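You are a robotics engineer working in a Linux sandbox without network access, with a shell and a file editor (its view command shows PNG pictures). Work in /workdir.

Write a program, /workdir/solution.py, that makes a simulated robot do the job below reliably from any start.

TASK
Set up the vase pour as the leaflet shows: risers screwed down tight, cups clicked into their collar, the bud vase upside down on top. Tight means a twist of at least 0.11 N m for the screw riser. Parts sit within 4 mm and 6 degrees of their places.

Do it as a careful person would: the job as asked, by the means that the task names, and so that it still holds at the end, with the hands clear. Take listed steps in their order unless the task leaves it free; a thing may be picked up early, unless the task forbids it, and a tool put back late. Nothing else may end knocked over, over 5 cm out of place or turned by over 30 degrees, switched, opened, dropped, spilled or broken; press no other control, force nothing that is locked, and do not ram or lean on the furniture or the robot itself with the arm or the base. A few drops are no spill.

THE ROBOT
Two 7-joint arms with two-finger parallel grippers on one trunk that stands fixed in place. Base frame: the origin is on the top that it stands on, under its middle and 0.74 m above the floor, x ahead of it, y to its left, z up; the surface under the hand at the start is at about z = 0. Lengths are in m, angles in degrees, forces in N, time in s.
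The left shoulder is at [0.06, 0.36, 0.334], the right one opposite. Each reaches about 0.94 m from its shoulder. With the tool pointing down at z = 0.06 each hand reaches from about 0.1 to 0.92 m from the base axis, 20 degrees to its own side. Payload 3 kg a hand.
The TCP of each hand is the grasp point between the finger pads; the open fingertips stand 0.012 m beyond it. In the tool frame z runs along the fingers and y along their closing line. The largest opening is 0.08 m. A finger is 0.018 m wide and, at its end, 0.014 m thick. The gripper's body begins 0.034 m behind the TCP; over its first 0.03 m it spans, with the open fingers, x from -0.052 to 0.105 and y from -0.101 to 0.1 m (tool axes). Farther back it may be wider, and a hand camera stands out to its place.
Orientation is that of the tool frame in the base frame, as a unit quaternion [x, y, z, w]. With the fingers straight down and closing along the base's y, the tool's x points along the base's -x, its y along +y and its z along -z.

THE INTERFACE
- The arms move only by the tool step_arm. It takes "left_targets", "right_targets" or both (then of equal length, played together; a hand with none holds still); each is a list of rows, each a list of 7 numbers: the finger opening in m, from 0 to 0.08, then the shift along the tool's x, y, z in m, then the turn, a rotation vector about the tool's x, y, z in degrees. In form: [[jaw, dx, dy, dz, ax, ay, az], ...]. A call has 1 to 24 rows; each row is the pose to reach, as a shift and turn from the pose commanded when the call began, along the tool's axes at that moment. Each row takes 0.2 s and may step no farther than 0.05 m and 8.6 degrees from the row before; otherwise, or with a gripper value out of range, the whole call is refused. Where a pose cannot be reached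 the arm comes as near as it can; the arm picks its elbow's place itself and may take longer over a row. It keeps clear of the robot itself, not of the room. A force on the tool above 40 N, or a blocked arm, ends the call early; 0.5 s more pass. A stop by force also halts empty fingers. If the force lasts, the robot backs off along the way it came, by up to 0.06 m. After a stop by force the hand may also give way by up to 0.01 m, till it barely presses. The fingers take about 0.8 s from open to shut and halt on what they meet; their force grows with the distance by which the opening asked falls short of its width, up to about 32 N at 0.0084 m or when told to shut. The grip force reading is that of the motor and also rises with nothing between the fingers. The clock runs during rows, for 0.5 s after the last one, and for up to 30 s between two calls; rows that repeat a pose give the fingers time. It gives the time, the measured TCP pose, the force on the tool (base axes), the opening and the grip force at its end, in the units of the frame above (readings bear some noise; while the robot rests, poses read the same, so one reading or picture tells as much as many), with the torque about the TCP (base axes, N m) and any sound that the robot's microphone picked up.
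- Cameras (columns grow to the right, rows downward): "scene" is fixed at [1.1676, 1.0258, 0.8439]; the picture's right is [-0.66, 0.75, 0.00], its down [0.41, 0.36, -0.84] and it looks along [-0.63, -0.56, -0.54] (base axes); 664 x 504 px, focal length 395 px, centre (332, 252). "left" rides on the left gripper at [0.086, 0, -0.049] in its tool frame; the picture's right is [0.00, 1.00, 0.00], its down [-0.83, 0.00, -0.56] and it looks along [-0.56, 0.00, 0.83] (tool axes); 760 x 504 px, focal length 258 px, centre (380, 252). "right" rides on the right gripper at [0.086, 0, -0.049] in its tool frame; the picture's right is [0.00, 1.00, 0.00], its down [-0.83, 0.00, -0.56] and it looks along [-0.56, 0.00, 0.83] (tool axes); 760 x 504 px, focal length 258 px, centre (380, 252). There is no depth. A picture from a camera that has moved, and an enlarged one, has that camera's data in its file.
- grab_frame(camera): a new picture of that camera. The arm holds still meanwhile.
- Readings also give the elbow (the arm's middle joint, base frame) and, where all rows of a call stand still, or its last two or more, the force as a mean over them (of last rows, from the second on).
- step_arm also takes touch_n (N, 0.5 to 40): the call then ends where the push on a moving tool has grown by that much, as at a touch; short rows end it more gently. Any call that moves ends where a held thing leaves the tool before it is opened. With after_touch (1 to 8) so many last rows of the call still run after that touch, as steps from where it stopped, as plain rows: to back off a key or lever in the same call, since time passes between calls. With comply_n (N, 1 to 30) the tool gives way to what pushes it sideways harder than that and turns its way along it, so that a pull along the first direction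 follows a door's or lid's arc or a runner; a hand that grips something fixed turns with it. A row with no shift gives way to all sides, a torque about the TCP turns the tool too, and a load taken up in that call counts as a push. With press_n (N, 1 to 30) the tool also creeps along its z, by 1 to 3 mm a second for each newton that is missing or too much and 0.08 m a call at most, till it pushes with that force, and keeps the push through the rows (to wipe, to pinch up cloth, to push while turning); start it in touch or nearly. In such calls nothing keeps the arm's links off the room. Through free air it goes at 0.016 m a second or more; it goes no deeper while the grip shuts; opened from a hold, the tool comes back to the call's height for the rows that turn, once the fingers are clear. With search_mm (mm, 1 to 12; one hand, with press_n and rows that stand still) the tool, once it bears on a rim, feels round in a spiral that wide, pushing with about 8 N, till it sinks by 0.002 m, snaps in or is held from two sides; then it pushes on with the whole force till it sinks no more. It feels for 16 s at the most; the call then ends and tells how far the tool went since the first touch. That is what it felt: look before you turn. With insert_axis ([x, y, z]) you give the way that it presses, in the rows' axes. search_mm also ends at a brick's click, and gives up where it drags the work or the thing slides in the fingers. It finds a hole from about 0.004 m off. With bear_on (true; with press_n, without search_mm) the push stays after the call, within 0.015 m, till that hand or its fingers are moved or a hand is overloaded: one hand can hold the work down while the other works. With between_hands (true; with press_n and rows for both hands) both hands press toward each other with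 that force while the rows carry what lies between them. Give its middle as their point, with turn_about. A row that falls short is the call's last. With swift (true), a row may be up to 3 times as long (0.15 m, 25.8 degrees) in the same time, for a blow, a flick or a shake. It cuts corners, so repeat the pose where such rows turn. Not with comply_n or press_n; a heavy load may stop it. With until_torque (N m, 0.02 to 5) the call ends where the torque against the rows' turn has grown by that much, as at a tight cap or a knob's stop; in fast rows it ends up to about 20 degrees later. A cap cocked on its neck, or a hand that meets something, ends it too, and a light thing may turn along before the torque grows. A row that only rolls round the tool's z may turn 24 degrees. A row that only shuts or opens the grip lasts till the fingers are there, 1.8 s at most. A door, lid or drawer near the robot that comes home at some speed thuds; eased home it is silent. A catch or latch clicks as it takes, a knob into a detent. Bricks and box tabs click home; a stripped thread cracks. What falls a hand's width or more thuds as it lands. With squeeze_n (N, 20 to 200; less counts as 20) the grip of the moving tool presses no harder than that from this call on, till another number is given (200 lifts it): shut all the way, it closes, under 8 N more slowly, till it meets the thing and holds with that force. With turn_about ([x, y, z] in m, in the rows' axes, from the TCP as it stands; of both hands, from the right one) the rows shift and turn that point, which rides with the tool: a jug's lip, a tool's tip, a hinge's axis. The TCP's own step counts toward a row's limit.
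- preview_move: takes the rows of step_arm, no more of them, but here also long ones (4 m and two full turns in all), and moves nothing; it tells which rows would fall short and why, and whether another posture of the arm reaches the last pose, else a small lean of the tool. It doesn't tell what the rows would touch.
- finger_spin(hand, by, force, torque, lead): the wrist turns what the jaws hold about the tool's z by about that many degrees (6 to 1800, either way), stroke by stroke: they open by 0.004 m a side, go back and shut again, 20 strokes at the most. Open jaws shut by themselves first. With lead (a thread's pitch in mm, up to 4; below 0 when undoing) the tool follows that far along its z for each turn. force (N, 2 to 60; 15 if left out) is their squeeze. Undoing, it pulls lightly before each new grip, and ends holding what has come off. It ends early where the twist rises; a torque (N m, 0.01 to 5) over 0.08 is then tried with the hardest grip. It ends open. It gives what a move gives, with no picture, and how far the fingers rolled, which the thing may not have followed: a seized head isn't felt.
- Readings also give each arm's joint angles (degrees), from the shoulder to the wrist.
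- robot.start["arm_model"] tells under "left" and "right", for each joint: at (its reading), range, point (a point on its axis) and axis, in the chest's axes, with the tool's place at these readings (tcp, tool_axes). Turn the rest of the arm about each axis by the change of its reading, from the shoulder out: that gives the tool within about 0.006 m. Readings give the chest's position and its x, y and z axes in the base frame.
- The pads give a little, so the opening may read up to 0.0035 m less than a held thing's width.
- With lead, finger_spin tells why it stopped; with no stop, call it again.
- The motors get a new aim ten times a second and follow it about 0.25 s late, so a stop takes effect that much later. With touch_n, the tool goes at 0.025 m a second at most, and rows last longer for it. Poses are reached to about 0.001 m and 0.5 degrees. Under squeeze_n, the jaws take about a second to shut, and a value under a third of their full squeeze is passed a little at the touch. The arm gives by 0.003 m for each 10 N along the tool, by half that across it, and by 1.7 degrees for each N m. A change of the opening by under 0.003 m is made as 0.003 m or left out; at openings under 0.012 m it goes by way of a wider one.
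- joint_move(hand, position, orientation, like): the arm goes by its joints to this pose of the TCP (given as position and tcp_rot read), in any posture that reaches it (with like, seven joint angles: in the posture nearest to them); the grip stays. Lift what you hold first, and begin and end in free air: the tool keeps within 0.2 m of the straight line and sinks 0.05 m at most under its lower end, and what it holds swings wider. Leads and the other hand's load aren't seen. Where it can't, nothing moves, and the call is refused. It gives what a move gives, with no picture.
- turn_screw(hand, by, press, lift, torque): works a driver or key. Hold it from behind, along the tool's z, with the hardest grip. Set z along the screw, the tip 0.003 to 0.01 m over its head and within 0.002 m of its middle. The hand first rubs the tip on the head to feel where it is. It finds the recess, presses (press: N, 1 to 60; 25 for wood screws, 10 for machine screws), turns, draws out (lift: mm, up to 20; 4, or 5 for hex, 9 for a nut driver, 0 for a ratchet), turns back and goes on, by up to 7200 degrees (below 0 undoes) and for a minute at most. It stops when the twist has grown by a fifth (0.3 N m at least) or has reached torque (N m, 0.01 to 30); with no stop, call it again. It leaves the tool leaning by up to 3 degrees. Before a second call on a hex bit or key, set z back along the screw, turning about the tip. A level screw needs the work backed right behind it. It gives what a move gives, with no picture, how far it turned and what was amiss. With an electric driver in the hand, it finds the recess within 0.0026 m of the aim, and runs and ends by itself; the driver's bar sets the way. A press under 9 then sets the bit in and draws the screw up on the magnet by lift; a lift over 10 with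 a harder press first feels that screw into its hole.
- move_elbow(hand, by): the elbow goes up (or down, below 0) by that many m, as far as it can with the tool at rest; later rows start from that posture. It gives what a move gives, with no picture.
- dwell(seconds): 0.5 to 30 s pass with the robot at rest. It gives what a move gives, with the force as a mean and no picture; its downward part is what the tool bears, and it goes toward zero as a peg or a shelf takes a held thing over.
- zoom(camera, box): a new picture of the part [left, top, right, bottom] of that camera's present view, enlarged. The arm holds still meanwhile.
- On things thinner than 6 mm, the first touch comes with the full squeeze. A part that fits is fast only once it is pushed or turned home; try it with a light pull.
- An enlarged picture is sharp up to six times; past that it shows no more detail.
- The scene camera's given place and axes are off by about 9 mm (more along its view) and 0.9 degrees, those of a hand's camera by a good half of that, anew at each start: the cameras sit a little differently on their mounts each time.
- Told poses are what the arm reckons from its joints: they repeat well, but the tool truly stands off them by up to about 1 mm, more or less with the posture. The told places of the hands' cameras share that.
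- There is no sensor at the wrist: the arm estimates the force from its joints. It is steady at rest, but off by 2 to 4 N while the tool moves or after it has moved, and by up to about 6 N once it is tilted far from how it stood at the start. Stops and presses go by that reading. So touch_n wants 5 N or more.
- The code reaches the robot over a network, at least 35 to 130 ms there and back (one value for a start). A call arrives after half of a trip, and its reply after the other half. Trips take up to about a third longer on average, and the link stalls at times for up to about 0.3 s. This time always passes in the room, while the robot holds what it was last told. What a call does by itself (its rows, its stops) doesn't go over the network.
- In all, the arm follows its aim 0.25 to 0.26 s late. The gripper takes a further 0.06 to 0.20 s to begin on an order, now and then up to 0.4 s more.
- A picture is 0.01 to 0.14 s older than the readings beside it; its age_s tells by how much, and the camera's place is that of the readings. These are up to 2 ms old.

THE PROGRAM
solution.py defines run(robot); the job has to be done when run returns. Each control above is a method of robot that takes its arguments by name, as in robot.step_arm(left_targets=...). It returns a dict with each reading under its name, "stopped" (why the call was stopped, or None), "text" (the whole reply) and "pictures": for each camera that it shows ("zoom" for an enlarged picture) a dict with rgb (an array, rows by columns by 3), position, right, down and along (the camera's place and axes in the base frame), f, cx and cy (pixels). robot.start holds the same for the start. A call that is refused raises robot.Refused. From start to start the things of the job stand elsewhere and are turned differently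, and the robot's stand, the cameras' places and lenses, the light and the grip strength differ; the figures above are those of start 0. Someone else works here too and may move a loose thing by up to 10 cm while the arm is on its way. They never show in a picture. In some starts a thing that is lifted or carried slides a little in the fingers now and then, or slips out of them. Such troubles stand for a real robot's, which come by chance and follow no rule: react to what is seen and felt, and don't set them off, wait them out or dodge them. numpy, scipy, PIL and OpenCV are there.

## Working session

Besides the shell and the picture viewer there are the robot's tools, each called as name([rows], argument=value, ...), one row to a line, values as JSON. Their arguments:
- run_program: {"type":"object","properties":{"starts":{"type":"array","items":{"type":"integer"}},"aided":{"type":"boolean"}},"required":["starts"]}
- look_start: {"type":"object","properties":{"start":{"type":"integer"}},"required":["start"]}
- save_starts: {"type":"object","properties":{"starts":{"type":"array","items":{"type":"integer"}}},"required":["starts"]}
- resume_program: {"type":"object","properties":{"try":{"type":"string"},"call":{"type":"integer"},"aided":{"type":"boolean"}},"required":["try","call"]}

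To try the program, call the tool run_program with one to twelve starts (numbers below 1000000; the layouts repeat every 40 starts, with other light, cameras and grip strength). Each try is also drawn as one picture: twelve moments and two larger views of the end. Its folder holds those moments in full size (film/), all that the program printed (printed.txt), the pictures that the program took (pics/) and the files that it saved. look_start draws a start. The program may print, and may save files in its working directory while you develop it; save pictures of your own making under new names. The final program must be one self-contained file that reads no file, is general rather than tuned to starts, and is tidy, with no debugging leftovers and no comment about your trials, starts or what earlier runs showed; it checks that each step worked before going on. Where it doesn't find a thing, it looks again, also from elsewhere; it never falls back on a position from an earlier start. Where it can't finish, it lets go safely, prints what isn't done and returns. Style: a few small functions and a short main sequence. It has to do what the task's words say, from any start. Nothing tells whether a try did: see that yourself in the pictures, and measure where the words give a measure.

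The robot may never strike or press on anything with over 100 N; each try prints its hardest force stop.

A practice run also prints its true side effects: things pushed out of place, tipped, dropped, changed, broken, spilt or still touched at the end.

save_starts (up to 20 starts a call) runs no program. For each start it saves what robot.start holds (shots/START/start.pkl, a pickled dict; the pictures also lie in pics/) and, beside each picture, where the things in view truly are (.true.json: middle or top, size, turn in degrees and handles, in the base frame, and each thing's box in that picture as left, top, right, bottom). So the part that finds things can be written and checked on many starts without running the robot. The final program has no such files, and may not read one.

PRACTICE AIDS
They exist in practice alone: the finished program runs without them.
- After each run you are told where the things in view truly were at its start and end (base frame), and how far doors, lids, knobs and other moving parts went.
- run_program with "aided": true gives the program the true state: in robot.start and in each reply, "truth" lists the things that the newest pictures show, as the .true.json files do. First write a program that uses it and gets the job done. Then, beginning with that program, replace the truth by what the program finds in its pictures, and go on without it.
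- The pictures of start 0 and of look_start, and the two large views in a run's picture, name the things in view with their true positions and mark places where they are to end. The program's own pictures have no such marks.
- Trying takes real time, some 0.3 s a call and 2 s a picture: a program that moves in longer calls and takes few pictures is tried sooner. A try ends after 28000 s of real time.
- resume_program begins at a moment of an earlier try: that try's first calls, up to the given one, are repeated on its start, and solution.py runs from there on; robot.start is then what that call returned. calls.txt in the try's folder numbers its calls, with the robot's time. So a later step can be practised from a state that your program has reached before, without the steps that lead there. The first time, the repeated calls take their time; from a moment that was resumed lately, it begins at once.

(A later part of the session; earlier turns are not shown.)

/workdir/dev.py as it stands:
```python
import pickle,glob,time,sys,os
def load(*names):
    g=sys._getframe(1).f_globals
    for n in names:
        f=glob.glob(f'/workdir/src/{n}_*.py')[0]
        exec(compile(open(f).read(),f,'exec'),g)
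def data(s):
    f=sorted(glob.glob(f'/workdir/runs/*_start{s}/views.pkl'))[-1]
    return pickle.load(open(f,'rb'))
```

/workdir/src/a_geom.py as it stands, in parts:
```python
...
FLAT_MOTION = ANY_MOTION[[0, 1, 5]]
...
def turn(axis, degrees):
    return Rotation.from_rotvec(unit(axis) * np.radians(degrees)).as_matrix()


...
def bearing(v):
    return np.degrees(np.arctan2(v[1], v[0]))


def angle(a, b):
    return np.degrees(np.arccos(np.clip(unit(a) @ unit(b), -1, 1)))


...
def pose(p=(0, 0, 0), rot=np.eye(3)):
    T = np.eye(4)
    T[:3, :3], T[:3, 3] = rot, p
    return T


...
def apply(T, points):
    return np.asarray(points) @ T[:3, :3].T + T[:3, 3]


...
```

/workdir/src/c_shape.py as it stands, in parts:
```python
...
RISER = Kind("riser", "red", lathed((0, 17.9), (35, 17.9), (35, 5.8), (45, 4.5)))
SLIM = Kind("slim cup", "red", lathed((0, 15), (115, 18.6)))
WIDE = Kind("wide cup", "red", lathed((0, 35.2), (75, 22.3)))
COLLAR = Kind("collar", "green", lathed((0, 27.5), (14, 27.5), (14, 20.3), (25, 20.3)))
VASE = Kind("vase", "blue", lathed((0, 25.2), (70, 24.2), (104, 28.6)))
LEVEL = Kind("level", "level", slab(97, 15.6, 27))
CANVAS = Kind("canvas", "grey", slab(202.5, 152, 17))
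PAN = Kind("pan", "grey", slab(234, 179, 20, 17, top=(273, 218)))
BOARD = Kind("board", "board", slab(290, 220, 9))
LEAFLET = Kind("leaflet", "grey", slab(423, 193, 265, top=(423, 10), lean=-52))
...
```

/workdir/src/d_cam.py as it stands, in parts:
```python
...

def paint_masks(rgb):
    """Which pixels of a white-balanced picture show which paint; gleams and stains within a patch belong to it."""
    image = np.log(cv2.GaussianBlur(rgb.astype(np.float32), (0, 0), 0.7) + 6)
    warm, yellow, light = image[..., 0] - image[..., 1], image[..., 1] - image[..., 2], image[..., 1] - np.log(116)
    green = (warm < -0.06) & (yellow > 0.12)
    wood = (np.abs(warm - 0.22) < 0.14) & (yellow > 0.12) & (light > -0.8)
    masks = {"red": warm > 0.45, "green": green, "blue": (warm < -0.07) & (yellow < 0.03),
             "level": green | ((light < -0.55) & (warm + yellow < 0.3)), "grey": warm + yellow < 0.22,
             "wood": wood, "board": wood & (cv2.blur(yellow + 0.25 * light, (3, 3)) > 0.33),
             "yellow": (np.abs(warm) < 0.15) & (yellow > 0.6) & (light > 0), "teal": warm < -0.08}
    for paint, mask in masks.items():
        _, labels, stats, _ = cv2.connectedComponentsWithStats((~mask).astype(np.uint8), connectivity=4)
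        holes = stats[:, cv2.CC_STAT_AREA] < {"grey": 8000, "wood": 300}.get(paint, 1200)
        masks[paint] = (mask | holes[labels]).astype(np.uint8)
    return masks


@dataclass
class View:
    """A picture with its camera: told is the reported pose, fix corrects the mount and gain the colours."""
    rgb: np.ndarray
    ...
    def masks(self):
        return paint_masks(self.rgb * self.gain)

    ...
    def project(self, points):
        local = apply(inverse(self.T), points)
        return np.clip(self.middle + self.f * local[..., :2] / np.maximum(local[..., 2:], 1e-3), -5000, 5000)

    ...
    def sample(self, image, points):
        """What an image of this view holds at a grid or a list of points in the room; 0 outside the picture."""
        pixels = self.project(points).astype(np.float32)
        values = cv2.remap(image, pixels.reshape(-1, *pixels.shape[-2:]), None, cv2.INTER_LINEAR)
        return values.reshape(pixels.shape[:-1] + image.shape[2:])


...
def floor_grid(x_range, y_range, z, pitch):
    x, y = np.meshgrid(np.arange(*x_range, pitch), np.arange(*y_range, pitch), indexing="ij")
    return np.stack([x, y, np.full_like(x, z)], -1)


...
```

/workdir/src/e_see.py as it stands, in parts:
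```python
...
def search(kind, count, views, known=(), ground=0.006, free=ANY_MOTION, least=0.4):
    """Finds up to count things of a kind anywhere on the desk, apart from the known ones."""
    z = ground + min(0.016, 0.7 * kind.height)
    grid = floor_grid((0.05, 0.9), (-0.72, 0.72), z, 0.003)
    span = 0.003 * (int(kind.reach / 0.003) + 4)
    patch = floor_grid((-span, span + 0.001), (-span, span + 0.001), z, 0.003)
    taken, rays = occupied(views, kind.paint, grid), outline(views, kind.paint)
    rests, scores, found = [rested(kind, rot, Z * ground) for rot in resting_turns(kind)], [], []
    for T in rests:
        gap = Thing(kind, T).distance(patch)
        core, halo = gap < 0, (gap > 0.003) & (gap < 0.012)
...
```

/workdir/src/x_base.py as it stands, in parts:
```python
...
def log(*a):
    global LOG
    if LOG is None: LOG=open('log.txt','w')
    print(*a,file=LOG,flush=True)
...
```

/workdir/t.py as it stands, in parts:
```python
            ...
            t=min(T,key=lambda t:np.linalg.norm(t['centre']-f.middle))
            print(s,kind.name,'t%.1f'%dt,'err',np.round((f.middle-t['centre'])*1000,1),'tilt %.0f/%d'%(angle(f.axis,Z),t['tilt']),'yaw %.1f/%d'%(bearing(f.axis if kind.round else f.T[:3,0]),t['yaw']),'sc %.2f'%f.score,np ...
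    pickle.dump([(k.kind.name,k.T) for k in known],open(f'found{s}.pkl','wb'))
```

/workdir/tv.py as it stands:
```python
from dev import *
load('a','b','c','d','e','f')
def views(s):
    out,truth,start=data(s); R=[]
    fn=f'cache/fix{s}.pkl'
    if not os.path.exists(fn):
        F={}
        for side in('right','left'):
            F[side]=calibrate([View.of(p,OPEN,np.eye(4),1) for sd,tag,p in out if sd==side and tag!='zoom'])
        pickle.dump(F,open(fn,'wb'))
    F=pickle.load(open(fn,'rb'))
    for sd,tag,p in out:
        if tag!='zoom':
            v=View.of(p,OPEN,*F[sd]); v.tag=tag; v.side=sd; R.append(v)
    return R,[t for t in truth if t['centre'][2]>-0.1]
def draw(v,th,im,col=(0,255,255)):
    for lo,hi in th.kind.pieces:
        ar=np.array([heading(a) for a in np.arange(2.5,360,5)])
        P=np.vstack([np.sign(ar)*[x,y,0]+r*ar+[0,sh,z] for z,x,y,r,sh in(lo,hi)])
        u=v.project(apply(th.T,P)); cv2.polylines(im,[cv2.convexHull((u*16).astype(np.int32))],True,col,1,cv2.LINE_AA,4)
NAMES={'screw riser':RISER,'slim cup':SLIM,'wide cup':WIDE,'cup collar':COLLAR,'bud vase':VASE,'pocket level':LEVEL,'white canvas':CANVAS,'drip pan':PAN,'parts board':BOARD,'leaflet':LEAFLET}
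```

run_program(starts=[12,13,14,15,16], aided=true)

```text
start 12: the program ran to its end; ended at 50 s after 38 calls; force stops 0; side effects: none; picture: runs/014_start12/film.png
truly, at the start (base frame, m): drip pan middle [0.555, 0.02, 0.014], turned 87.0 degrees; white canvas middle [0.591, 0.313, 0.045], turned 93.0 degrees; pocket level middle [0.682, -0.185, 0.023], turned -145.0 degrees; wide cup middle [0.442, 0.268, 0.047], turned -171.0 degrees; bud vase middle [0.325, 0.299, 0.052], turned 157.0 degrees; screw riser middle [0.623, -0.333, 0.026], turned -62.0 degrees; screw riser middle [0.6, -0.251, 0.026], turned -74.0 degrees; screw riser middle [0.527, -0.212, 0.026], turned 128.0 degrees; screw riser middle [0.583, -0.174, 0.026], turned -39.0 degrees; cup collar middle [0.509, -0.379, 0.022], turned 178.0 degrees; slim cup middle [0.463, -0.244, 0.067], turned 93.0 degrees; parts board middle [0.545, -0.28, 0.005], turned 93.0 degrees; parts board middle [0.541, 0.311, 0.025], turned 93.0 degrees; paint-stained t-shirt middle [0.29, -0.535, 0.054], its own corners (two of the hem, then the upper outer ends) [[0.269, -0.629, 0.002], [0.273, -0.592, 0.001], [0.368, -0.634, 0.021], [0.306, -0.63, 0.002]], the middle of its top edge [0.289, -0.486, 0.099], 12% lying open
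truly, at the end (base frame, m): drip pan middle [0.555, 0.02, 0.014], turned 87.0 degrees; white canvas middle [0.591, 0.313, 0.045], turned 93.0 degrees; pocket level middle [0.682, -0.185, 0.023], turned -145.0 degrees; wide cup middle [0.442, 0.268, 0.047], turned -171.0 degrees; bud vase middle [0.325, 0.299, 0.052], turned 157.0 degrees; screw riser middle [0.623, -0.333, 0.026], turned -62.0 degrees; screw riser middle [0.6, -0.251, 0.026], turned -74.0 degrees; screw riser middle [0.527, -0.212, 0.026], turned 128.0 degrees; screw riser middle [0.583, -0.174, 0.026], turned -39.0 degrees; cup collar middle [0.509, -0.379, 0.022], turned 178.0 degrees; slim cup middle [0.463, -0.244, 0.067], turned 93.0 degrees; paint-stained t-shirt middle [0.29, -0.535, 0.054], its own corners (two of the hem, then the upper outer ends) [[0.269, -0.629, 0.002], [0.273, -0.592, 0.001], [0.368, -0.634, 0.021], [0.306, -0.63, 0.002]], the middle of its top edge [0.289, -0.486, 0.099], 12% lying open; parts board middle [0.541, 0.311, 0.025], turned 93.0 degrees; parts board middle [0.545, -0.28, 0.005], turned 93.0 degrees

start 13: the program ran to its end; ended at 52 s after 38 calls; force stops 0; side effects: none; picture: runs/014_start13/film.png
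truly, at the start (base frame, m): drip pan middle [0.547, 0.037, 0.014], turned -168.0 degrees; white canvas middle [0.58, 0.3, 0.045], turned 90.0 degrees; pocket level middle [0.619, -0.2, 0.023], turned 57.0 degrees; wide cup middle [0.435, 0.257, 0.047], turned -75.0 degrees; screw riser middle [0.455, -0.168, 0.026], turned 150.0 degrees; screw riser middle [0.557, -0.34, 0.026], turned 8.0 degrees; screw riser middle [0.534, -0.205, 0.026], turned 35.0 degrees; screw riser middle [0.622, -0.333, 0.026], turned 47.0 degrees; cup collar middle [0.469, -0.345, 0.022], turned 23.0 degrees; slim cup middle [0.453, -0.262, 0.026], turned -96.0 degrees; parts board middle [0.494, -0.276, 0.005], turned 86.0 degrees; parts board middle [0.53, 0.3, 0.025], turned 90.0 degrees; paint-stained t-shirt middle [0.29, -0.535, 0.054], its own corners (two of the hem, then the upper outer ends) [[0.269, -0.629, 0.002], [0.273, -0.592, 0.001], [0.368, -0.633, 0.021], [0.306, -0.63, 0.002]], the middle of its top edge [0.289, -0.486, 0.099], 12% lying open; leaflet middle [0.183, -0.008, 0.133], turned 92.0 degrees
truly, at the end (base frame, m): drip pan middle [0.547, 0.037, 0.014], turned -168.0 degrees; white canvas middle [0.58, 0.3, 0.045], turned 90.0 degrees; pocket level middle [0.619, -0.2, 0.023], turned 57.0 degrees; wide cup middle [0.435, 0.257, 0.047], turned -75.0 degrees; bud vase middle [0.308, 0.313, 0.052], turned -105.0 degrees; screw riser middle [0.455, -0.168, 0.026], turned 150.0 degrees; screw riser middle [0.557, -0.34, 0.026], turned 8.0 degrees; screw riser middle [0.534, -0.205, 0.026], turned 35.0 degrees; screw riser middle [0.622, -0.333, 0.026], turned 47.0 degrees; cup collar middle [0.469, -0.345, 0.022], turned 23.0 degrees; slim cup middle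 [0.453, -0.262, 0.026], turned -96.0 degrees; paint-stained t-shirt middle [0.29, -0.535, 0.054], its own corners (two of the hem, then the upper outer ends) [[0.269, -0.629, 0.002], [0.273, -0.592, 0.001], [0.368, -0.633, 0.021], [0.306, -0.63, 0.002]], the middle of its top edge [0.289, -0.486, 0.099], 12% lying open; parts board middle [0.53, 0.3, 0.025], turned 90.0 degrees; parts board middle [0.494, -0.276, 0.005], turned 86.0 degrees

start 14: the program ran to its end; ended at 52 s after 38 calls; force stops 0; side effects: none; picture: runs/014_start14/film.png
truly, at the start (base frame, m): drip pan middle [0.591, -0.036, 0.014], turned 0.0 degrees; white canvas middle [0.638, 0.252, 0.045], turned 91.0 degrees; pocket level middle [0.698, -0.222, 0.023], turned 157.0 degrees; wide cup middle [0.448, 0.195, 0.047], turned -146.0 degrees; bud vase middle [0.479, 0.356, 0.061], turned -46.0 degrees; screw riser middle [0.625, -0.367, 0.026], turned 176.0 degrees; screw riser middle [0.631, -0.298, 0.026], turned 120.0 degrees; screw riser middle [0.629, -0.437, 0.026], turned 125.0 degrees; screw riser middle [0.534, -0.312, 0.026], turned -111.0 degrees; cup collar middle [0.491, -0.413, 0.022], turned -17.0 degrees; slim cup middle [0.497, -0.221, 0.026], turned 165.0 degrees; parts board middle [0.58, -0.33, 0.005], turned 90.0 degrees; leaflet middle [0.26, -0.137, 0.133], turned 103.0 degrees; parts board middle [0.588, 0.251, 0.025], turned 91.0 degrees; paint-stained t-shirt middle [0.34, -0.585, 0.054], its own corners (two of the hem, then the upper outer ends) [[0.319, -0.679, 0.002], [0.323, -0.642, 0.001], [0.418, -0.683, 0.021], [0.356, -0.68, 0.002]], the middle of its top edge [0.339, -0.536, 0.099], 12% lying open
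truly, at the end (base frame, m): drip pan middle [0.591, -0.036, 0.014], turned 0.0 degrees; white canvas middle [0.638, 0.252, 0.045], turned 91.0 degrees; pocket level middle [0.698, -0.222, 0.023], turned 157.0 degrees; wide cup middle [0.448, 0.195, 0.047], turned -146.0 degrees; bud vase middle [0.479, 0.356, 0.061], turned -46.0 degrees; screw riser middle [0.625, -0.367, 0.026], turned 176.0 degrees; screw riser middle [0.631, -0.298, 0.026], turned 120.0 degrees; screw riser middle [0.629, -0.437, 0.026], turned 125.0 degrees; screw riser middle [0.534, -0.312, 0.026], turned -111.0 degrees; cup collar middle [0.491, -0.413, 0.022], turned -17.0 degrees; slim cup middle [0.497, -0.221, 0.026], turned 165.0 degrees; paint-stained t-shirt middle [0.34, -0.585, 0.054], its own corners (two of the hem, then the upper outer ends) [[0.319, -0.679, 0.002], [0.323, -0.642, 0.001], [0.418, -0.683, 0.021], [0.356, -0.68, 0.002]], the middle of its top edge [0.339, -0.536, 0.099], 12% lying open; parts board middle [0.588, 0.251, 0.025], turned 91.0 degrees; parts board middle [0.58, -0.33, 0.005], turned 90.0 degrees

start 15: the program ran to its end; ended at 49 s after 38 calls; force stops 0; side effects: none; picture: runs/014_start15/film.png
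truly, at the start (base frame, m): drip pan middle [0.555, -0.044, 0.014], turned 91.0 degrees; white canvas middle [0.647, 0.242, 0.045], turned 89.0 degrees; pocket level middle [0.723, -0.236, 0.023], turned 169.0 degrees; wide cup middle [0.434, 0.152, 0.043], turned 85.0 degrees; bud vase middle [0.486, 0.384, 0.056], turned 118.0 degrees; screw riser middle [0.704, -0.423, 0.026], turned -162.0 degrees; screw riser middle [0.608, -0.226, 0.026], turned 8.0 degrees; screw riser middle [0.523, -0.438, 0.026], turned -133.0 degrees; screw riser middle [0.52, -0.242, 0.026], turned 30.0 degrees; cup collar middle [0.541, -0.364, 0.022], turned -76.0 degrees; slim cup middle [0.512, -0.296, 0.067], turned 95.0 degrees; parts board middle [0.597, 0.242, 0.025], turned 89.0 degrees; parts board middle [0.595, -0.329, 0.005], turned 95.0 degrees; paint-stained t-shirt middle [0.34, -0.585, 0.054], its own corners (two of the hem, then the upper outer ends) [[0.319, -0.679, 0.002], [0.323, -0.642, 0.001], [0.418, -0.684, 0.021], [0.356, -0.68, 0.002]], the middle of its top edge [0.339, -0.536, 0.099], 12% lying open
truly, at the end (base frame, m): drip pan middle [0.555, -0.044, 0.014], turned 91.0 degrees; white canvas middle [0.647, 0.242, 0.045], turned 89.0 degrees; pocket level middle [0.723, -0.236, 0.023], turned 169.0 degrees; wide cup middle [0.434, 0.152, 0.043], turned 85.0 degrees; bud vase middle [0.486, 0.384, 0.056], turned 118.0 degrees; screw riser middle [0.704, -0.423, 0.026], turned -162.0 degrees; screw riser middle [0.608, -0.226, 0.026], turned 8.0 degrees; screw riser middle [0.523, -0.438, 0.026], turned -133.0 degrees; screw riser middle [0.52, -0.242, 0.026], turned 30.0 degrees; cup collar middle [0.541, -0.364, 0.022], turned -76.0 degrees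; slim cup middle [0.512, -0.296, 0.067], turned 95.0 degrees; paint-stained t-shirt middle [0.34, -0.585, 0.054], its own corners (two of the hem, then the upper outer ends) [[0.319, -0.679, 0.002], [0.323, -0.642, 0.001], [0.418, -0.684, 0.021], [0.356, -0.68, 0.002]], the middle of its top edge [0.339, -0.536, 0.099], 12% lying open; parts board middle [0.597, 0.242, 0.025], turned 89.0 degrees; parts board middle [0.595, -0.329, 0.005], turned 95.0 degrees

start 16: the program ran to its end; ended at 46 s after 38 calls; force stops 0; side effects: none; picture: runs/014_start16/film.png
truly, at the start (base frame, m): drip pan middle [0.579, -0.055, 0.014], turned -9.0 degrees; white canvas middle [0.651, 0.228, 0.045], turned 94.0 degrees; pocket level middle [0.672, -0.277, 0.023], turned 15.0 degrees; wide cup middle [0.482, 0.195, 0.047], turned 166.0 degrees; bud vase middle [0.46, 0.404, 0.027], turned 179.0 degrees; screw riser middle [0.657, -0.336, 0.026], turned -88.0 degrees; screw riser middle [0.557, -0.319, 0.026], turned -114.0 degrees; screw riser middle [0.762, -0.374, 0.017], turned -179.0 degrees; screw riser middle [0.526, -0.226, 0.026], turned 60.0 degrees; cup collar middle [0.508, -0.448, 0.02], turned 16.0 degrees; slim cup middle [0.5, -0.29, 0.067], turned 90.0 degrees; parts board middle [0.58, -0.33, 0.005], turned 90.0 degrees; parts board middle [0.601, 0.225, 0.025], turned 94.0 degrees; paint-stained t-shirt middle [0.34, -0.585, 0.054], its own corners (two of the hem, then the upper outer ends) [[0.319, -0.679, 0.002], [0.323, -0.642, 0.001], [0.418, -0.683, 0.021], [0.356, -0.68, 0.002]], the middle of its top edge [0.339, -0.536, 0.099], 12% lying open; leaflet middle [0.249, 0.043, 0.133], turned 91.0 degrees
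truly, at the end (base frame, m): drip pan middle [0.579, -0.055, 0.014], turned -9.0 degrees; white canvas middle [0.651, 0.228, 0.045], turned 94.0 degrees; pocket level middle [0.672, -0.277, 0.023], turned 15.0 degrees; wide cup middle [0.482, 0.195, 0.047], turned 166.0 degrees; bud vase middle [0.46, 0.404, 0.027], turned 179.0 degrees; screw riser middle [0.657, -0.336, 0.026], turned -88.0 degrees; screw riser middle [0.557, -0.319, 0.026], turned -114.0 degrees; screw riser middle [0.762, -0.374, 0.017], turned -179.0 degrees; screw riser middle [0.526, -0.226, 0.026], turned 60.0 degrees; cup collar middle [0.508, -0.448, 0.02], turned 16.0 degrees; slim cup middle [0.5, -0.29, 0.067], turned 90.0 degrees; paint-stained t-shirt middle [0.34, -0.585, 0.054], its own corners (two of the hem, then the upper outer ends) [[0.319, -0.679, 0.002], [0.323, -0.642, 0.001], [0.418, -0.683, 0.021], [0.356, -0.68, 0.002]], the middle of its top edge [0.339, -0.536, 0.099], 12% lying open; parts board middle [0.601, 0.225, 0.025], turned 94.0 degrees; parts board middle [0.58, -0.33, 0.005], turned 90.0 degrees
```

```bash
cd /workdir; cat > t4.py <<'E'
exec(open('tv.py').read())
from PIL import Image
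for s in map(int,sys.argv[1:]):
    V,truth=views(s)
    R=[v for v in V if v.side=='right' and v.tag=='sur']; L=[v for v in V if v.side=='left' and v.tag=='sur']
    known=[]
    for kind,n,vs,kw in((PAN,1,R+L,dict(ground=0,free=FLAT_MOTION)),(CANVAS,1,L,dict(ground=0.036)),(LEAFLET,1,R+L,dict(ground=0,free=FLAT_MOTION,least=0.1)),(BOARD,2,R+L,dict(ground=0,free=FLAT_MOTION,least=0.1)),(WIDE,1,L,{}),(VASE,1,L,{}),(SLIM,1,R,{}),(RISER,4,R,{}),(COLLAR,1,R,{}),(LEVEL,1,R,{})):
        t0=time.time(); F=search(kind,n,vs,known if kind is not BOARD else [],**kw); dt=time.time()-t0; known+=F
        T=[t for t in truth if NAMES.get(t['name']) is kind]
        if len(F)<n: print(s,kind.name,'MISSING',len(F))
        for f in F:
            t=min(T,key=lambda t:np.linalg.norm(t['centre']-f.middle))
            print(s,kind.name,'t%.1f'%dt,'err',np.round((f.middle-t['centre'])*1000,1),'tilt %.0f/%d'%(angle(f.axis,Z),t['tilt']),'yaw %.1f/%d'%(bearing(f.axis if kind.round else f.T[:3,0]),t['yaw']),'sc %.2f %.2f'%(f.score,f.backing))
    ims=[]
    for v in R+L:
        im=v.rgb.copy()
        for k in known: draw(v,k,im)
        ims.append(im)
    W=np.vstack([np.hstack(ims[i:i+3]) for i in (0,3)]+[np.hstack(ims[6:8]+[R[0].masks['board'][...,None].repeat(3,2)*255])]) if len(ims)==8 else np.hstack(ims[:2])
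    Image.fromarray(W).resize((W.shape[1]*2//3,W.shape[0]*2//3),Image.LANCZOS).save('m.png')
E
time python3 t4.py 14
```

```text
14 pan t0.7 err [-1.1 -1.5 -4. ] tilt 0/0 yaw 0.2/0 sc 0.83 0.88
14 canvas t0.4 err [-1.4 -1.6  2. ] tilt 1/0 yaw 90.4/91 sc 0.99 0.86
14 leaflet t0.4 err [-0.9  0.5 -0.5] tilt 0/0 yaw -77.5/103 sc 0.82 0.76
14 board t0.7 err [-0.6 -1.6 -0.5] tilt 0/0 yaw 0.1/90 sc 0.57 0.52
14 board t0.7 err [ -0.6  -1.3 -20.5] tilt 0/0 yaw -0.3/91 sc 0.29 0.28
14 wide cup t0.3 err [-1.2 -0.9  0.5] tilt 1/0 yaw -8.7/-146 sc 0.94 0.81
14 vase t0.3 err [-4.8  2.  -0.7] tilt 7/0 yaw -57.0/-46 sc 0.30 0.41
14 slim cup t0.4 err [0.  0.3 0.3] tilt 88/89 yaw 75.2/165 sc 0.90 0.84
14 riser t0.8 err [-1.5 -1.6  0.5] tilt 86/90 yaw 37.0/125 sc 0.96 0.68
14 riser t0.8 err [-0.7 -0.9 -0.4] tilt 91/90 yaw 159.5/-111 sc 0.93 0.73
14 riser t0.8 err [-0.6 -1.1  1.4] tilt 86/90 yaw 86.6/176 sc 0.92 0.74
14 riser t0.8 err [-0.5 -0.5 -0.3] tilt 86/90 yaw 30.2/120 sc 0.91 0.73
14 collar t0.3 err [-1.3 -1.   0.3] tilt 4/0 yaw 177.2/-17 sc 0.99 0.85/workdir/src/e_see.py:108: RuntimeWarning: invalid value encountered in divide
  scores.append(cv2.filter2D(taken, -1, core / core.sum() - 0.6 * halo / halo.sum(), borderType=cv2.BORDER_CONSTANT))
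Traceback (most recent call last):
  File "/workdir/t4.py", line 8, in <module>
    t0=time.time(); F=search(kind,n,vs,known if kind is not BOARD else [],**kw); dt=time.time()-t0; known+=F
                      ~~~~~~^^^^^^^^^^^^^^^^^^^^^^^^^^^^^^^^^^^^^^^^^^^^^^^^^^^
  File "/workdir/src/e_see.py", line 120, in search
    best, backing = best_fit(kind, starts, views, rays, free)
                    ~~~~~~~~^^^^^^^^^^^^^^^^^^^^^^^^^^^^^^^^^
  File "/workdir/src/e_see.py", line 66, in best_fit
    return max(((thing, support(thing, views, rays)) for thing in fits), key=lambda pair: pair[1])
ValueError: max() iterable argument is empty

real	0m24.182s
user	0m24.924s
sys	0m0.673s
```

View /workdir/m.png

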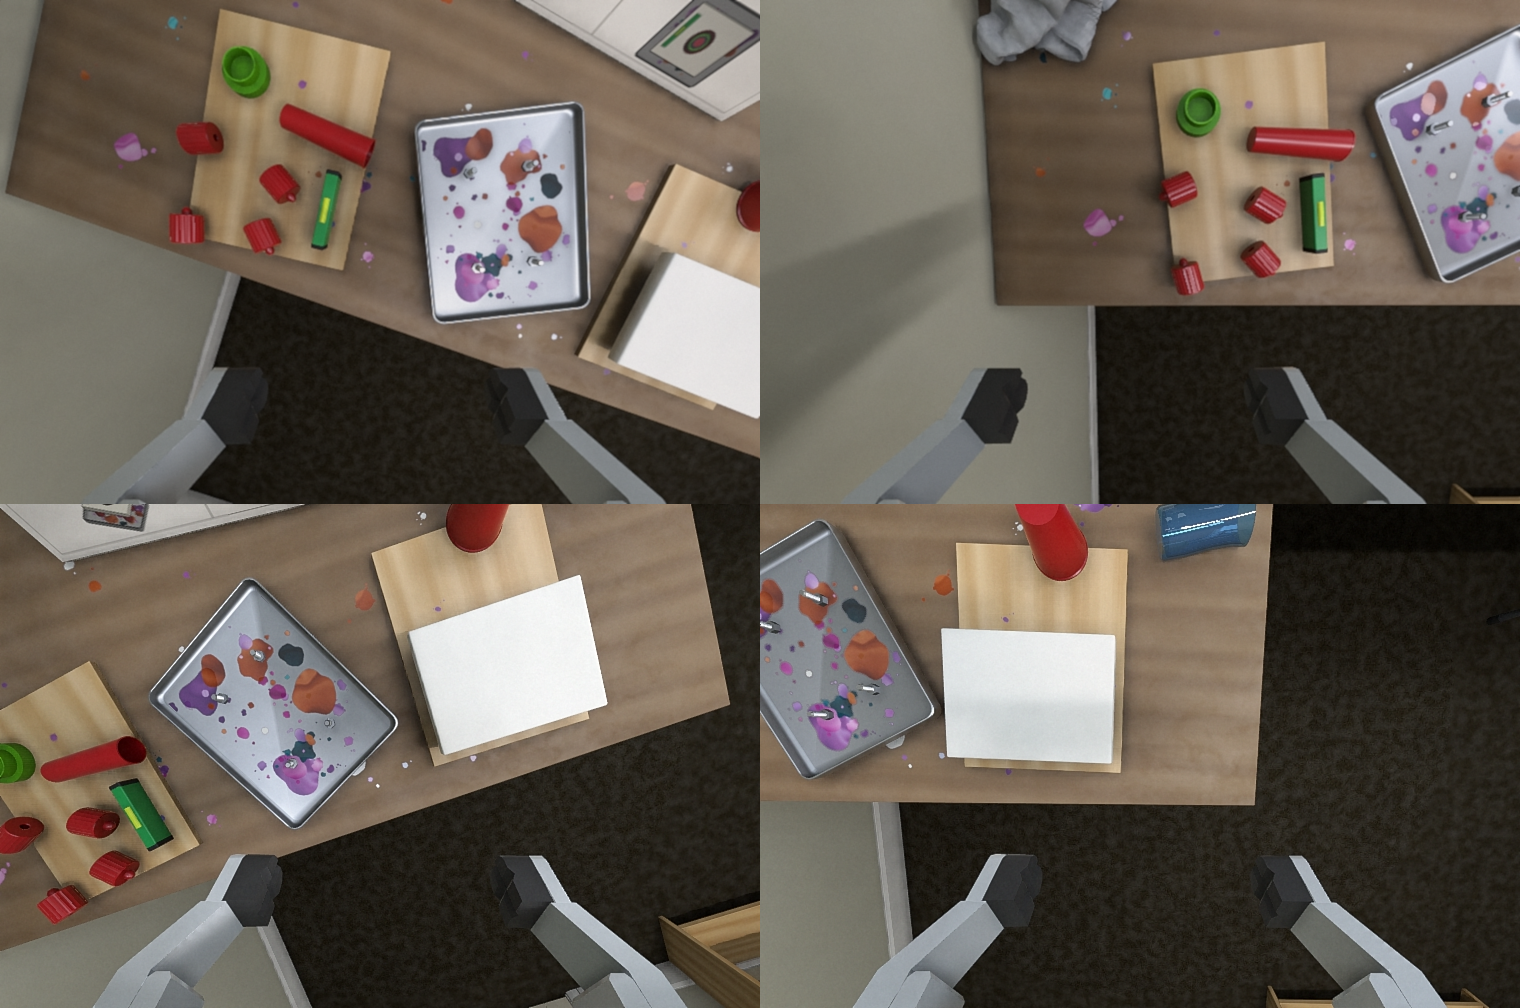

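```bash
cd /workdir; sed -i 's/z = ground + min(0.016, 0.7 \* kind.height)/z = ground + min(0.016, 1.4 * kind.half.min())/' src/e_see.py; python3 t4.py 14 | tail -1; python3 - <<'E'
exec(open('tv.py').read())
from PIL import Image
rows=[]
for s in (12,13,14,15,16):
    V,truth=views(s)
    t=[t for t in truth if t['name']=='bud vase'][0]
    row=[]
    for v in V:
        if v.side=='left' and v.tag=='sur':
            u=v.project(np.array(t['centre'])).astype(int)
            def crop(im): return cv2.resize(cv2.getRectSubPix(im,(130,130),(float(u[0]),float(u[1]))),None,fx=1.45,fy=1.45,interpolation=cv2.INTER_NEAREST)
            row+= [crop(v.rgb),crop(v.masks['blue']*255)[...,None].repeat(3,2)]
    rows.append(np.hstack(row))
Image.fromarray(np.vstack(rows)).save('m2.png')
E
```

```text
14 level t0.6 err [-0.2 -0.8  0.3] tilt 3/0 yaw 157.4/157 sc 0.89 0.68
```

View /workdir/m2.png

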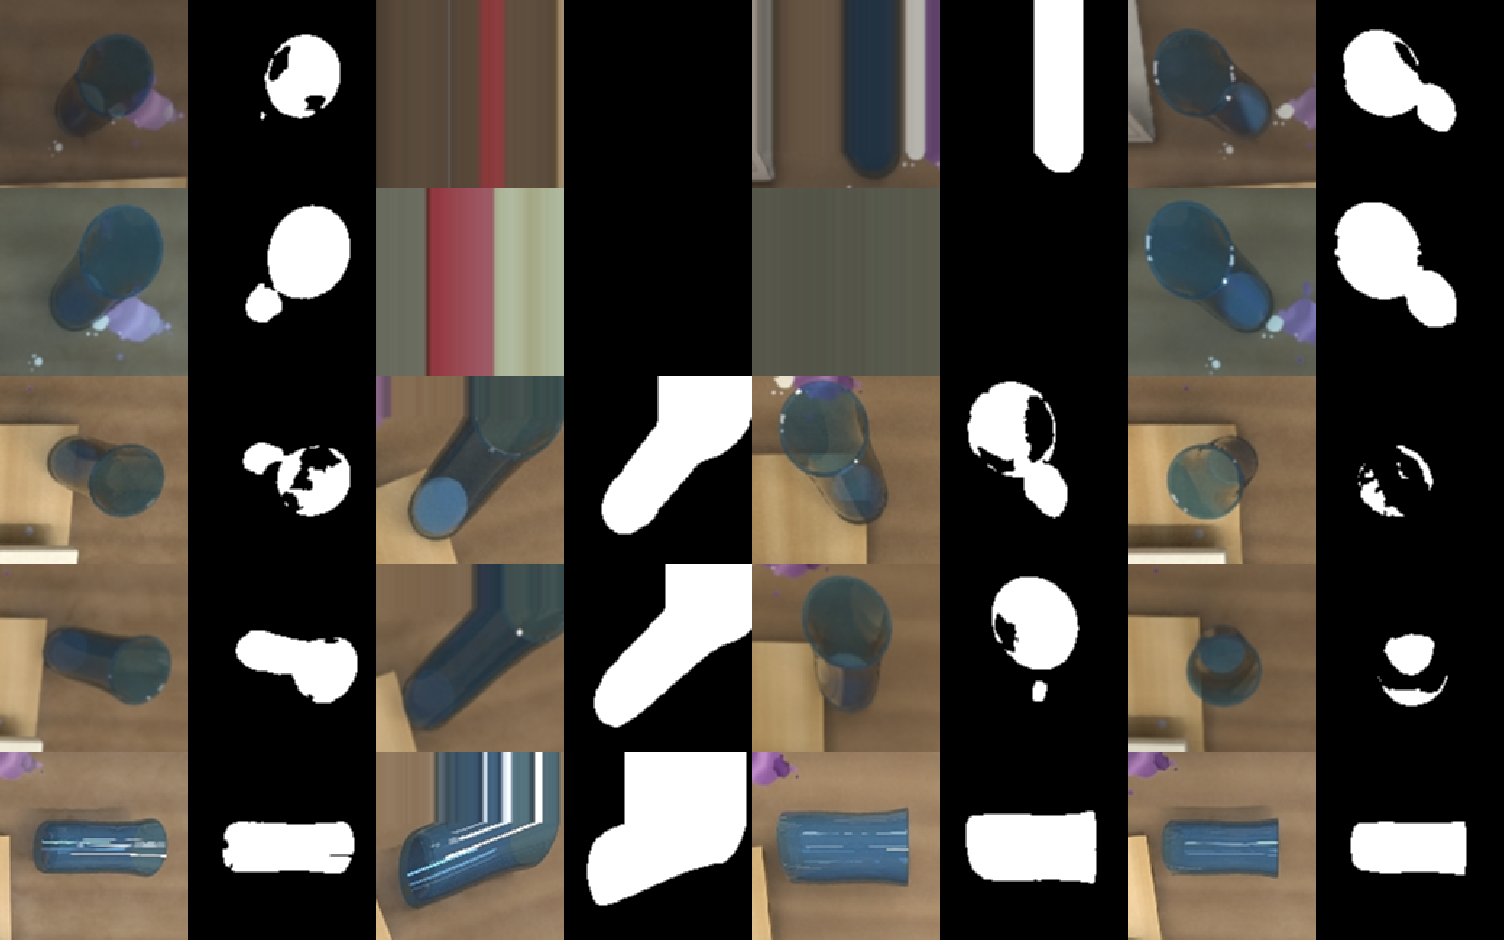

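View /workdir/m.png

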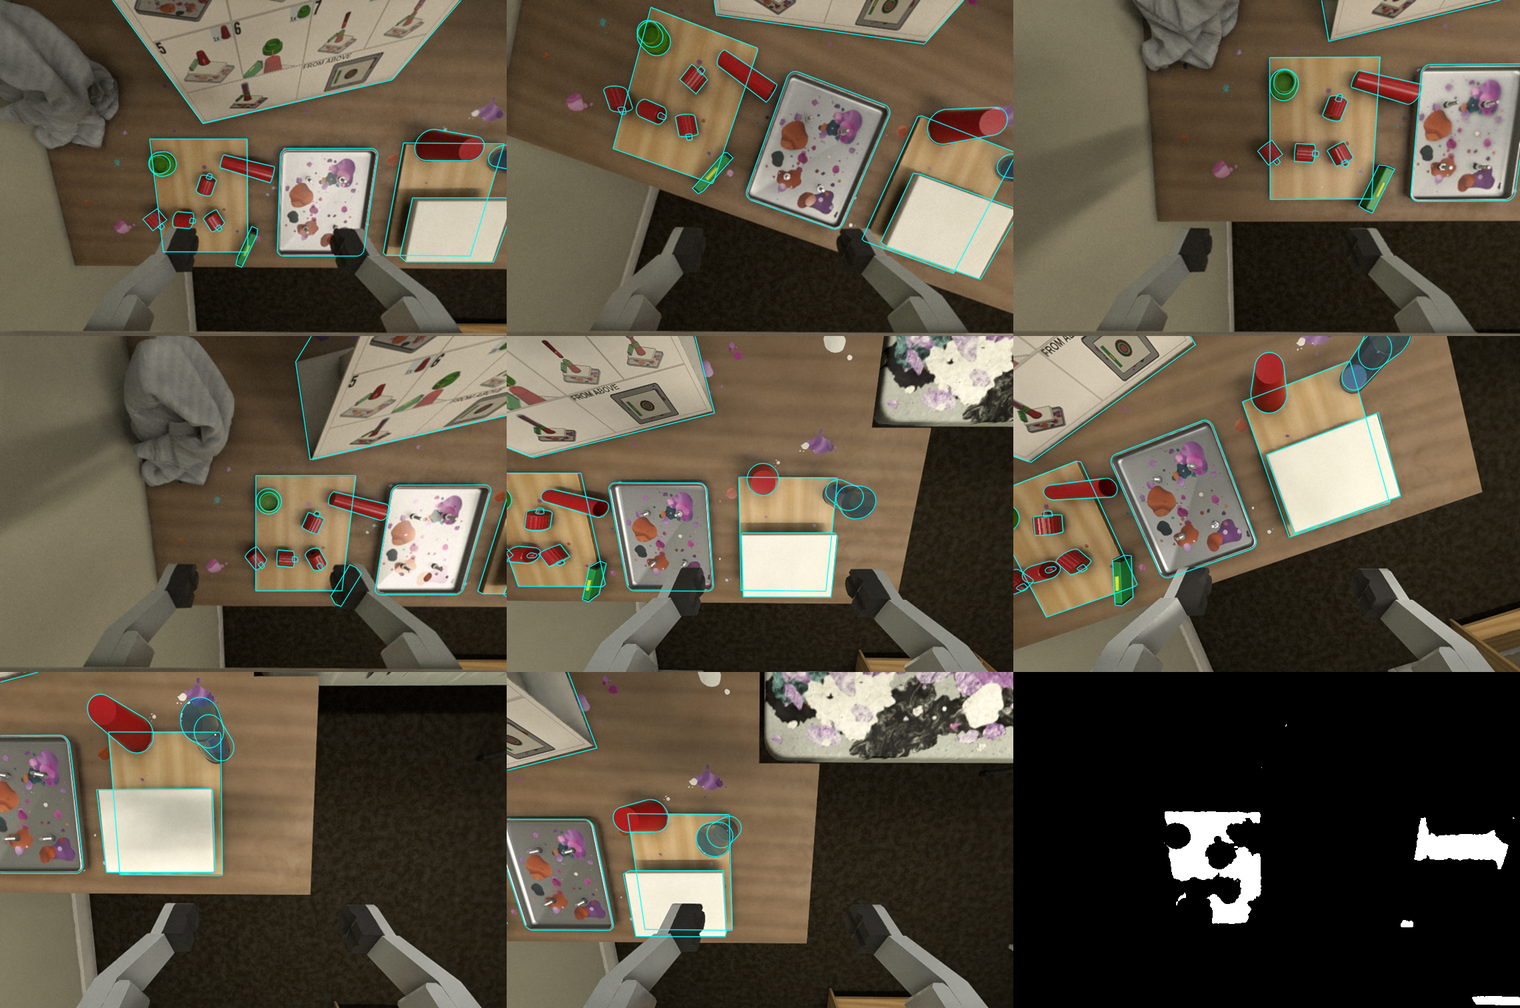

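```bash
cd /workdir; cat > t5.py <<'E'
exec(open('tv.py').read())
np.set_printoptions(precision=2,suppress=True,linewidth=200)
def ch(v):
    image = np.log(cv2.GaussianBlur((v.rgb*v.gain).astype(np.float32), (0, 0), 0.7) + 6)
    return np.dstack([image[..., 0] - image[..., 1], image[..., 1] - image[..., 2], image[..., 1] - np.log(116)])
for s in range(17):
    V,truth=views(s)
    B=[t for t in truth if t['name']=='parts board' and t['centre'][1]<0][0]
    T=pose(np.array(B['centre'])*[1,1,0]+[0,0,0.009],turn(Z,B['yaw']))
    g=floor_grid((-0.1,0.1),(-0.135,0.135),0,0.005).reshape(-1,3); 
    o=floor_grid((-0.16,0.16),(-0.2,0.2),0,0.005).reshape(-1,3); o=o[(abs(o[:,0])>0.12)|(abs(o[:,1])>0.155)]
    r=[]
    for P in(g,o):
        A=[]
        for v in V:
            if v.side=='right' and v.tag=='sur':
                c=v.sample(ch(v),apply(T,P)); ok=v.sample(v.clear&v.masks['wood'],apply(T,P))>0; A.append(c[ok])
        A=np.vstack(A); r.append(np.percentile(A,[10,50,90],0).T)
    print(s,'board',r[0][1],r[0][2],'desk',r[1][0],r[1][1],r[1][2])
E
time python3 t5.py
```

```text
0 board [0.2  0.27 0.34] [-0.05  0.24  0.41] desk [0.15 0.17 0.18] [0.18 0.22 0.25] [-0.33 -0.13  0.06]
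1 board [0.21 0.28 0.34] [-0.06  0.23  0.43] desk [0.15 0.17 0.19] [0.19 0.22 0.26] [-0.38 -0.14  0.12]
2 board [0.2  0.26 0.34] [-0.04  0.26  0.46] desk [0.16 0.18 0.2 ] [0.18 0.22 0.25] [-0.31 -0.11  0.07]
3 board [0.23 0.29 0.36] [0.02 0.33 0.49] desk [0.14 0.16 0.18] [0.2  0.25 0.28] [-0.25 -0.08  0.1 ]
4 board [0.21 0.27 0.35] [0.03 0.31 0.5 ] desk [0.14 0.16 0.18] [0.2  0.24 0.27] [-0.31 -0.09  0.12]
5 board [0.21 0.27 0.34] [-0.    0.27  0.42] desk [0.15 0.17 0.18] [0.18 0.22 0.25] [-0.4  -0.19  0.01]
6 board [0.22 0.3  0.37] [-0.07  0.23  0.38] desk [0.14 0.17 0.18] [0.2  0.25 0.28] [-0.38 -0.18  0.01]
7 board [0.23 0.29 0.36] [-0.09  0.22  0.4 ] desk [0.16 0.17 0.19] [0.21 0.25 0.28] [-0.34 -0.2  -0.01]
8 board [0.23 0.29 0.36] [-0.07  0.25  0.43] desk [0.14 0.16 0.17] [0.2  0.24 0.28] [-0.37 -0.21 -0.  ]
9 board [0.23 0.28 0.36] [-0.03  0.28  0.48] desk [0.14 0.16 0.18] [0.21 0.25 0.27] [-0.31 -0.12  0.06]
10 board [0.22 0.29 0.35] [-0.09  0.2   0.4 ] desk [0.14 0.16 0.18] [0.19 0.23 0.27] [-0.45 -0.22  0.04]
11 board [0.22 0.29 0.36] [-0.11  0.14  0.35] desk [0.15 0.17 0.19] [0.18 0.24 0.27] [-0.49 -0.28 -0.05]
12 board [0.24 0.29 0.36] [-0.05  0.25  0.41] desk [0.13 0.15 0.16] [0.19 0.23 0.27] [-0.44 -0.21 -0.02]
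13 board [0.23 0.28 0.35] [-0.07  0.2   0.4 ] desk [0.14 0.15 0.17] [0.2  0.23 0.26] [-0.38 -0.17  0.03]
14 board [0.23 0.3  0.37] [-0.06  0.23  0.39] desk [0.13 0.16 0.18] [0.2  0.25 0.29] [-0.42 -0.22 -0.02]
15 board [0.23 0.3  0.37] [-0.04  0.21  0.36] desk [0.14 0.16 0.18] [0.19 0.24 0.29] [-0.49 -0.28 -0.11]
16 board [0.24 0.31 0.37] [-0.09  0.16  0.33] desk [0.15 0.17 0.19] [0.2  0.25 0.28] [-0.43 -0.22 -0.06]
real	2m41.238s
user	2m48.062s
sys	0m4.769s
```

```bash
cd /workdir; python3 - <<'E'
s=open('src/d_cam.py').read()
a=s.index('def paint_masks'); b=s.index('@dataclass\nclass View')
new='''def paint_masks(rgb):
    """Which pixels of a white-balanced picture show which paint; gleams and stains within a patch belong to it."""
    image = np.log(cv2.GaussianBlur(rgb.astype(np.float32), (0, 0), 0.7) + 6)
    warm, yellow, light = image[..., 0] - image[..., 1], image[..., 1] - image[..., 2], image[..., 1] - np.log(116)
    green, blue = (warm < -0.06) & (yellow > 0.12), (warm < -0.07) & (yellow < 0.05)
    wood = (np.abs(warm - 0.22) < 0.14) & (yellow > 0.12) & (light > -0.9)
    usual = cv2.blur((light + yellow) * wood, (251, 251)) / (cv2.blur(wood * 1.0, (251, 251)) + 1e-6)
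    glass = (warm < 0.09) & (warm + yellow < 0.3) & (light < -0.15) & (cv2.blur(blue * 1.0, (61, 61)) > 0.02)
    masks = {"red": warm > 0.45, "green": green, "blue": blue | glass, "teal": warm < -0.08,
             "level": green | ((light < -0.55) & (warm + yellow < 0.3)), "grey": warm + yellow < 0.22,
             "wood": wood, "board": wood & (light + yellow > usual + 0.1),
             "yellow": (np.abs(warm) < 0.15) & (yellow > 0.6) & (light > 0)}
    for paint, mask in masks.items():
        _, labels, stats, _ = cv2.connectedComponentsWithStats((~mask).astype(np.uint8), connectivity=4)
        holes = stats[:, cv2.CC_STAT_AREA] < {"grey": 8000, "wood": 300}.get(paint, 1200)
        masks[paint] = (mask | holes[labels]).astype(np.uint8)
    return masks


'''
open('src/d_cam.py','w').write(s[:a]+new+s[b:])
E
cat > t6.py <<'E'
exec(open('tv.py').read())
from PIL import Image
rows=[]
for s in map(int,sys.argv[1:]):
    V,truth=views(s)
    t=[t for t in truth if t['name']=='bud vase'][0]
    row=[]
    for v in [v for v in V if v.side=='left' and v.tag=='sur'][::3]:
            u=v.project(np.array(t['centre'])).astype(int)
            def crop(im): return cv2.resize(cv2.getRectSubPix(im,(130,130),(float(u[0]),float(u[1]))),None,fx=1.45,fy=1.45,interpolation=cv2.INTER_NEAREST)
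            image = np.log(cv2.GaussianBlur((v.rgb*v.gain).astype(np.float32), (0, 0), 0.7) + 6)
            w=np.uint8(np.clip((image[...,0]-image[...,1]+0.1)*255/0.35,0,255))
            row+= [crop(v.rgb),crop(cv2.applyColorMap(w,cv2.COLORMAP_JET)[...,::-1].copy()),crop(v.masks['blue']*255)[...,None].repeat(3,2)]
    row.append(cv2.resize(V[5].masks['board']*255,(283,row[0].shape[0]),interpolation=cv2.INTER_AREA)[...,None].repeat(3,2))
    rows.append(np.hstack(row))
Image.fromarray(np.vstack(rows)).save('m2.png')
E
python3 t6.py 12 13 14 15 16
```

```text
(no output)
```

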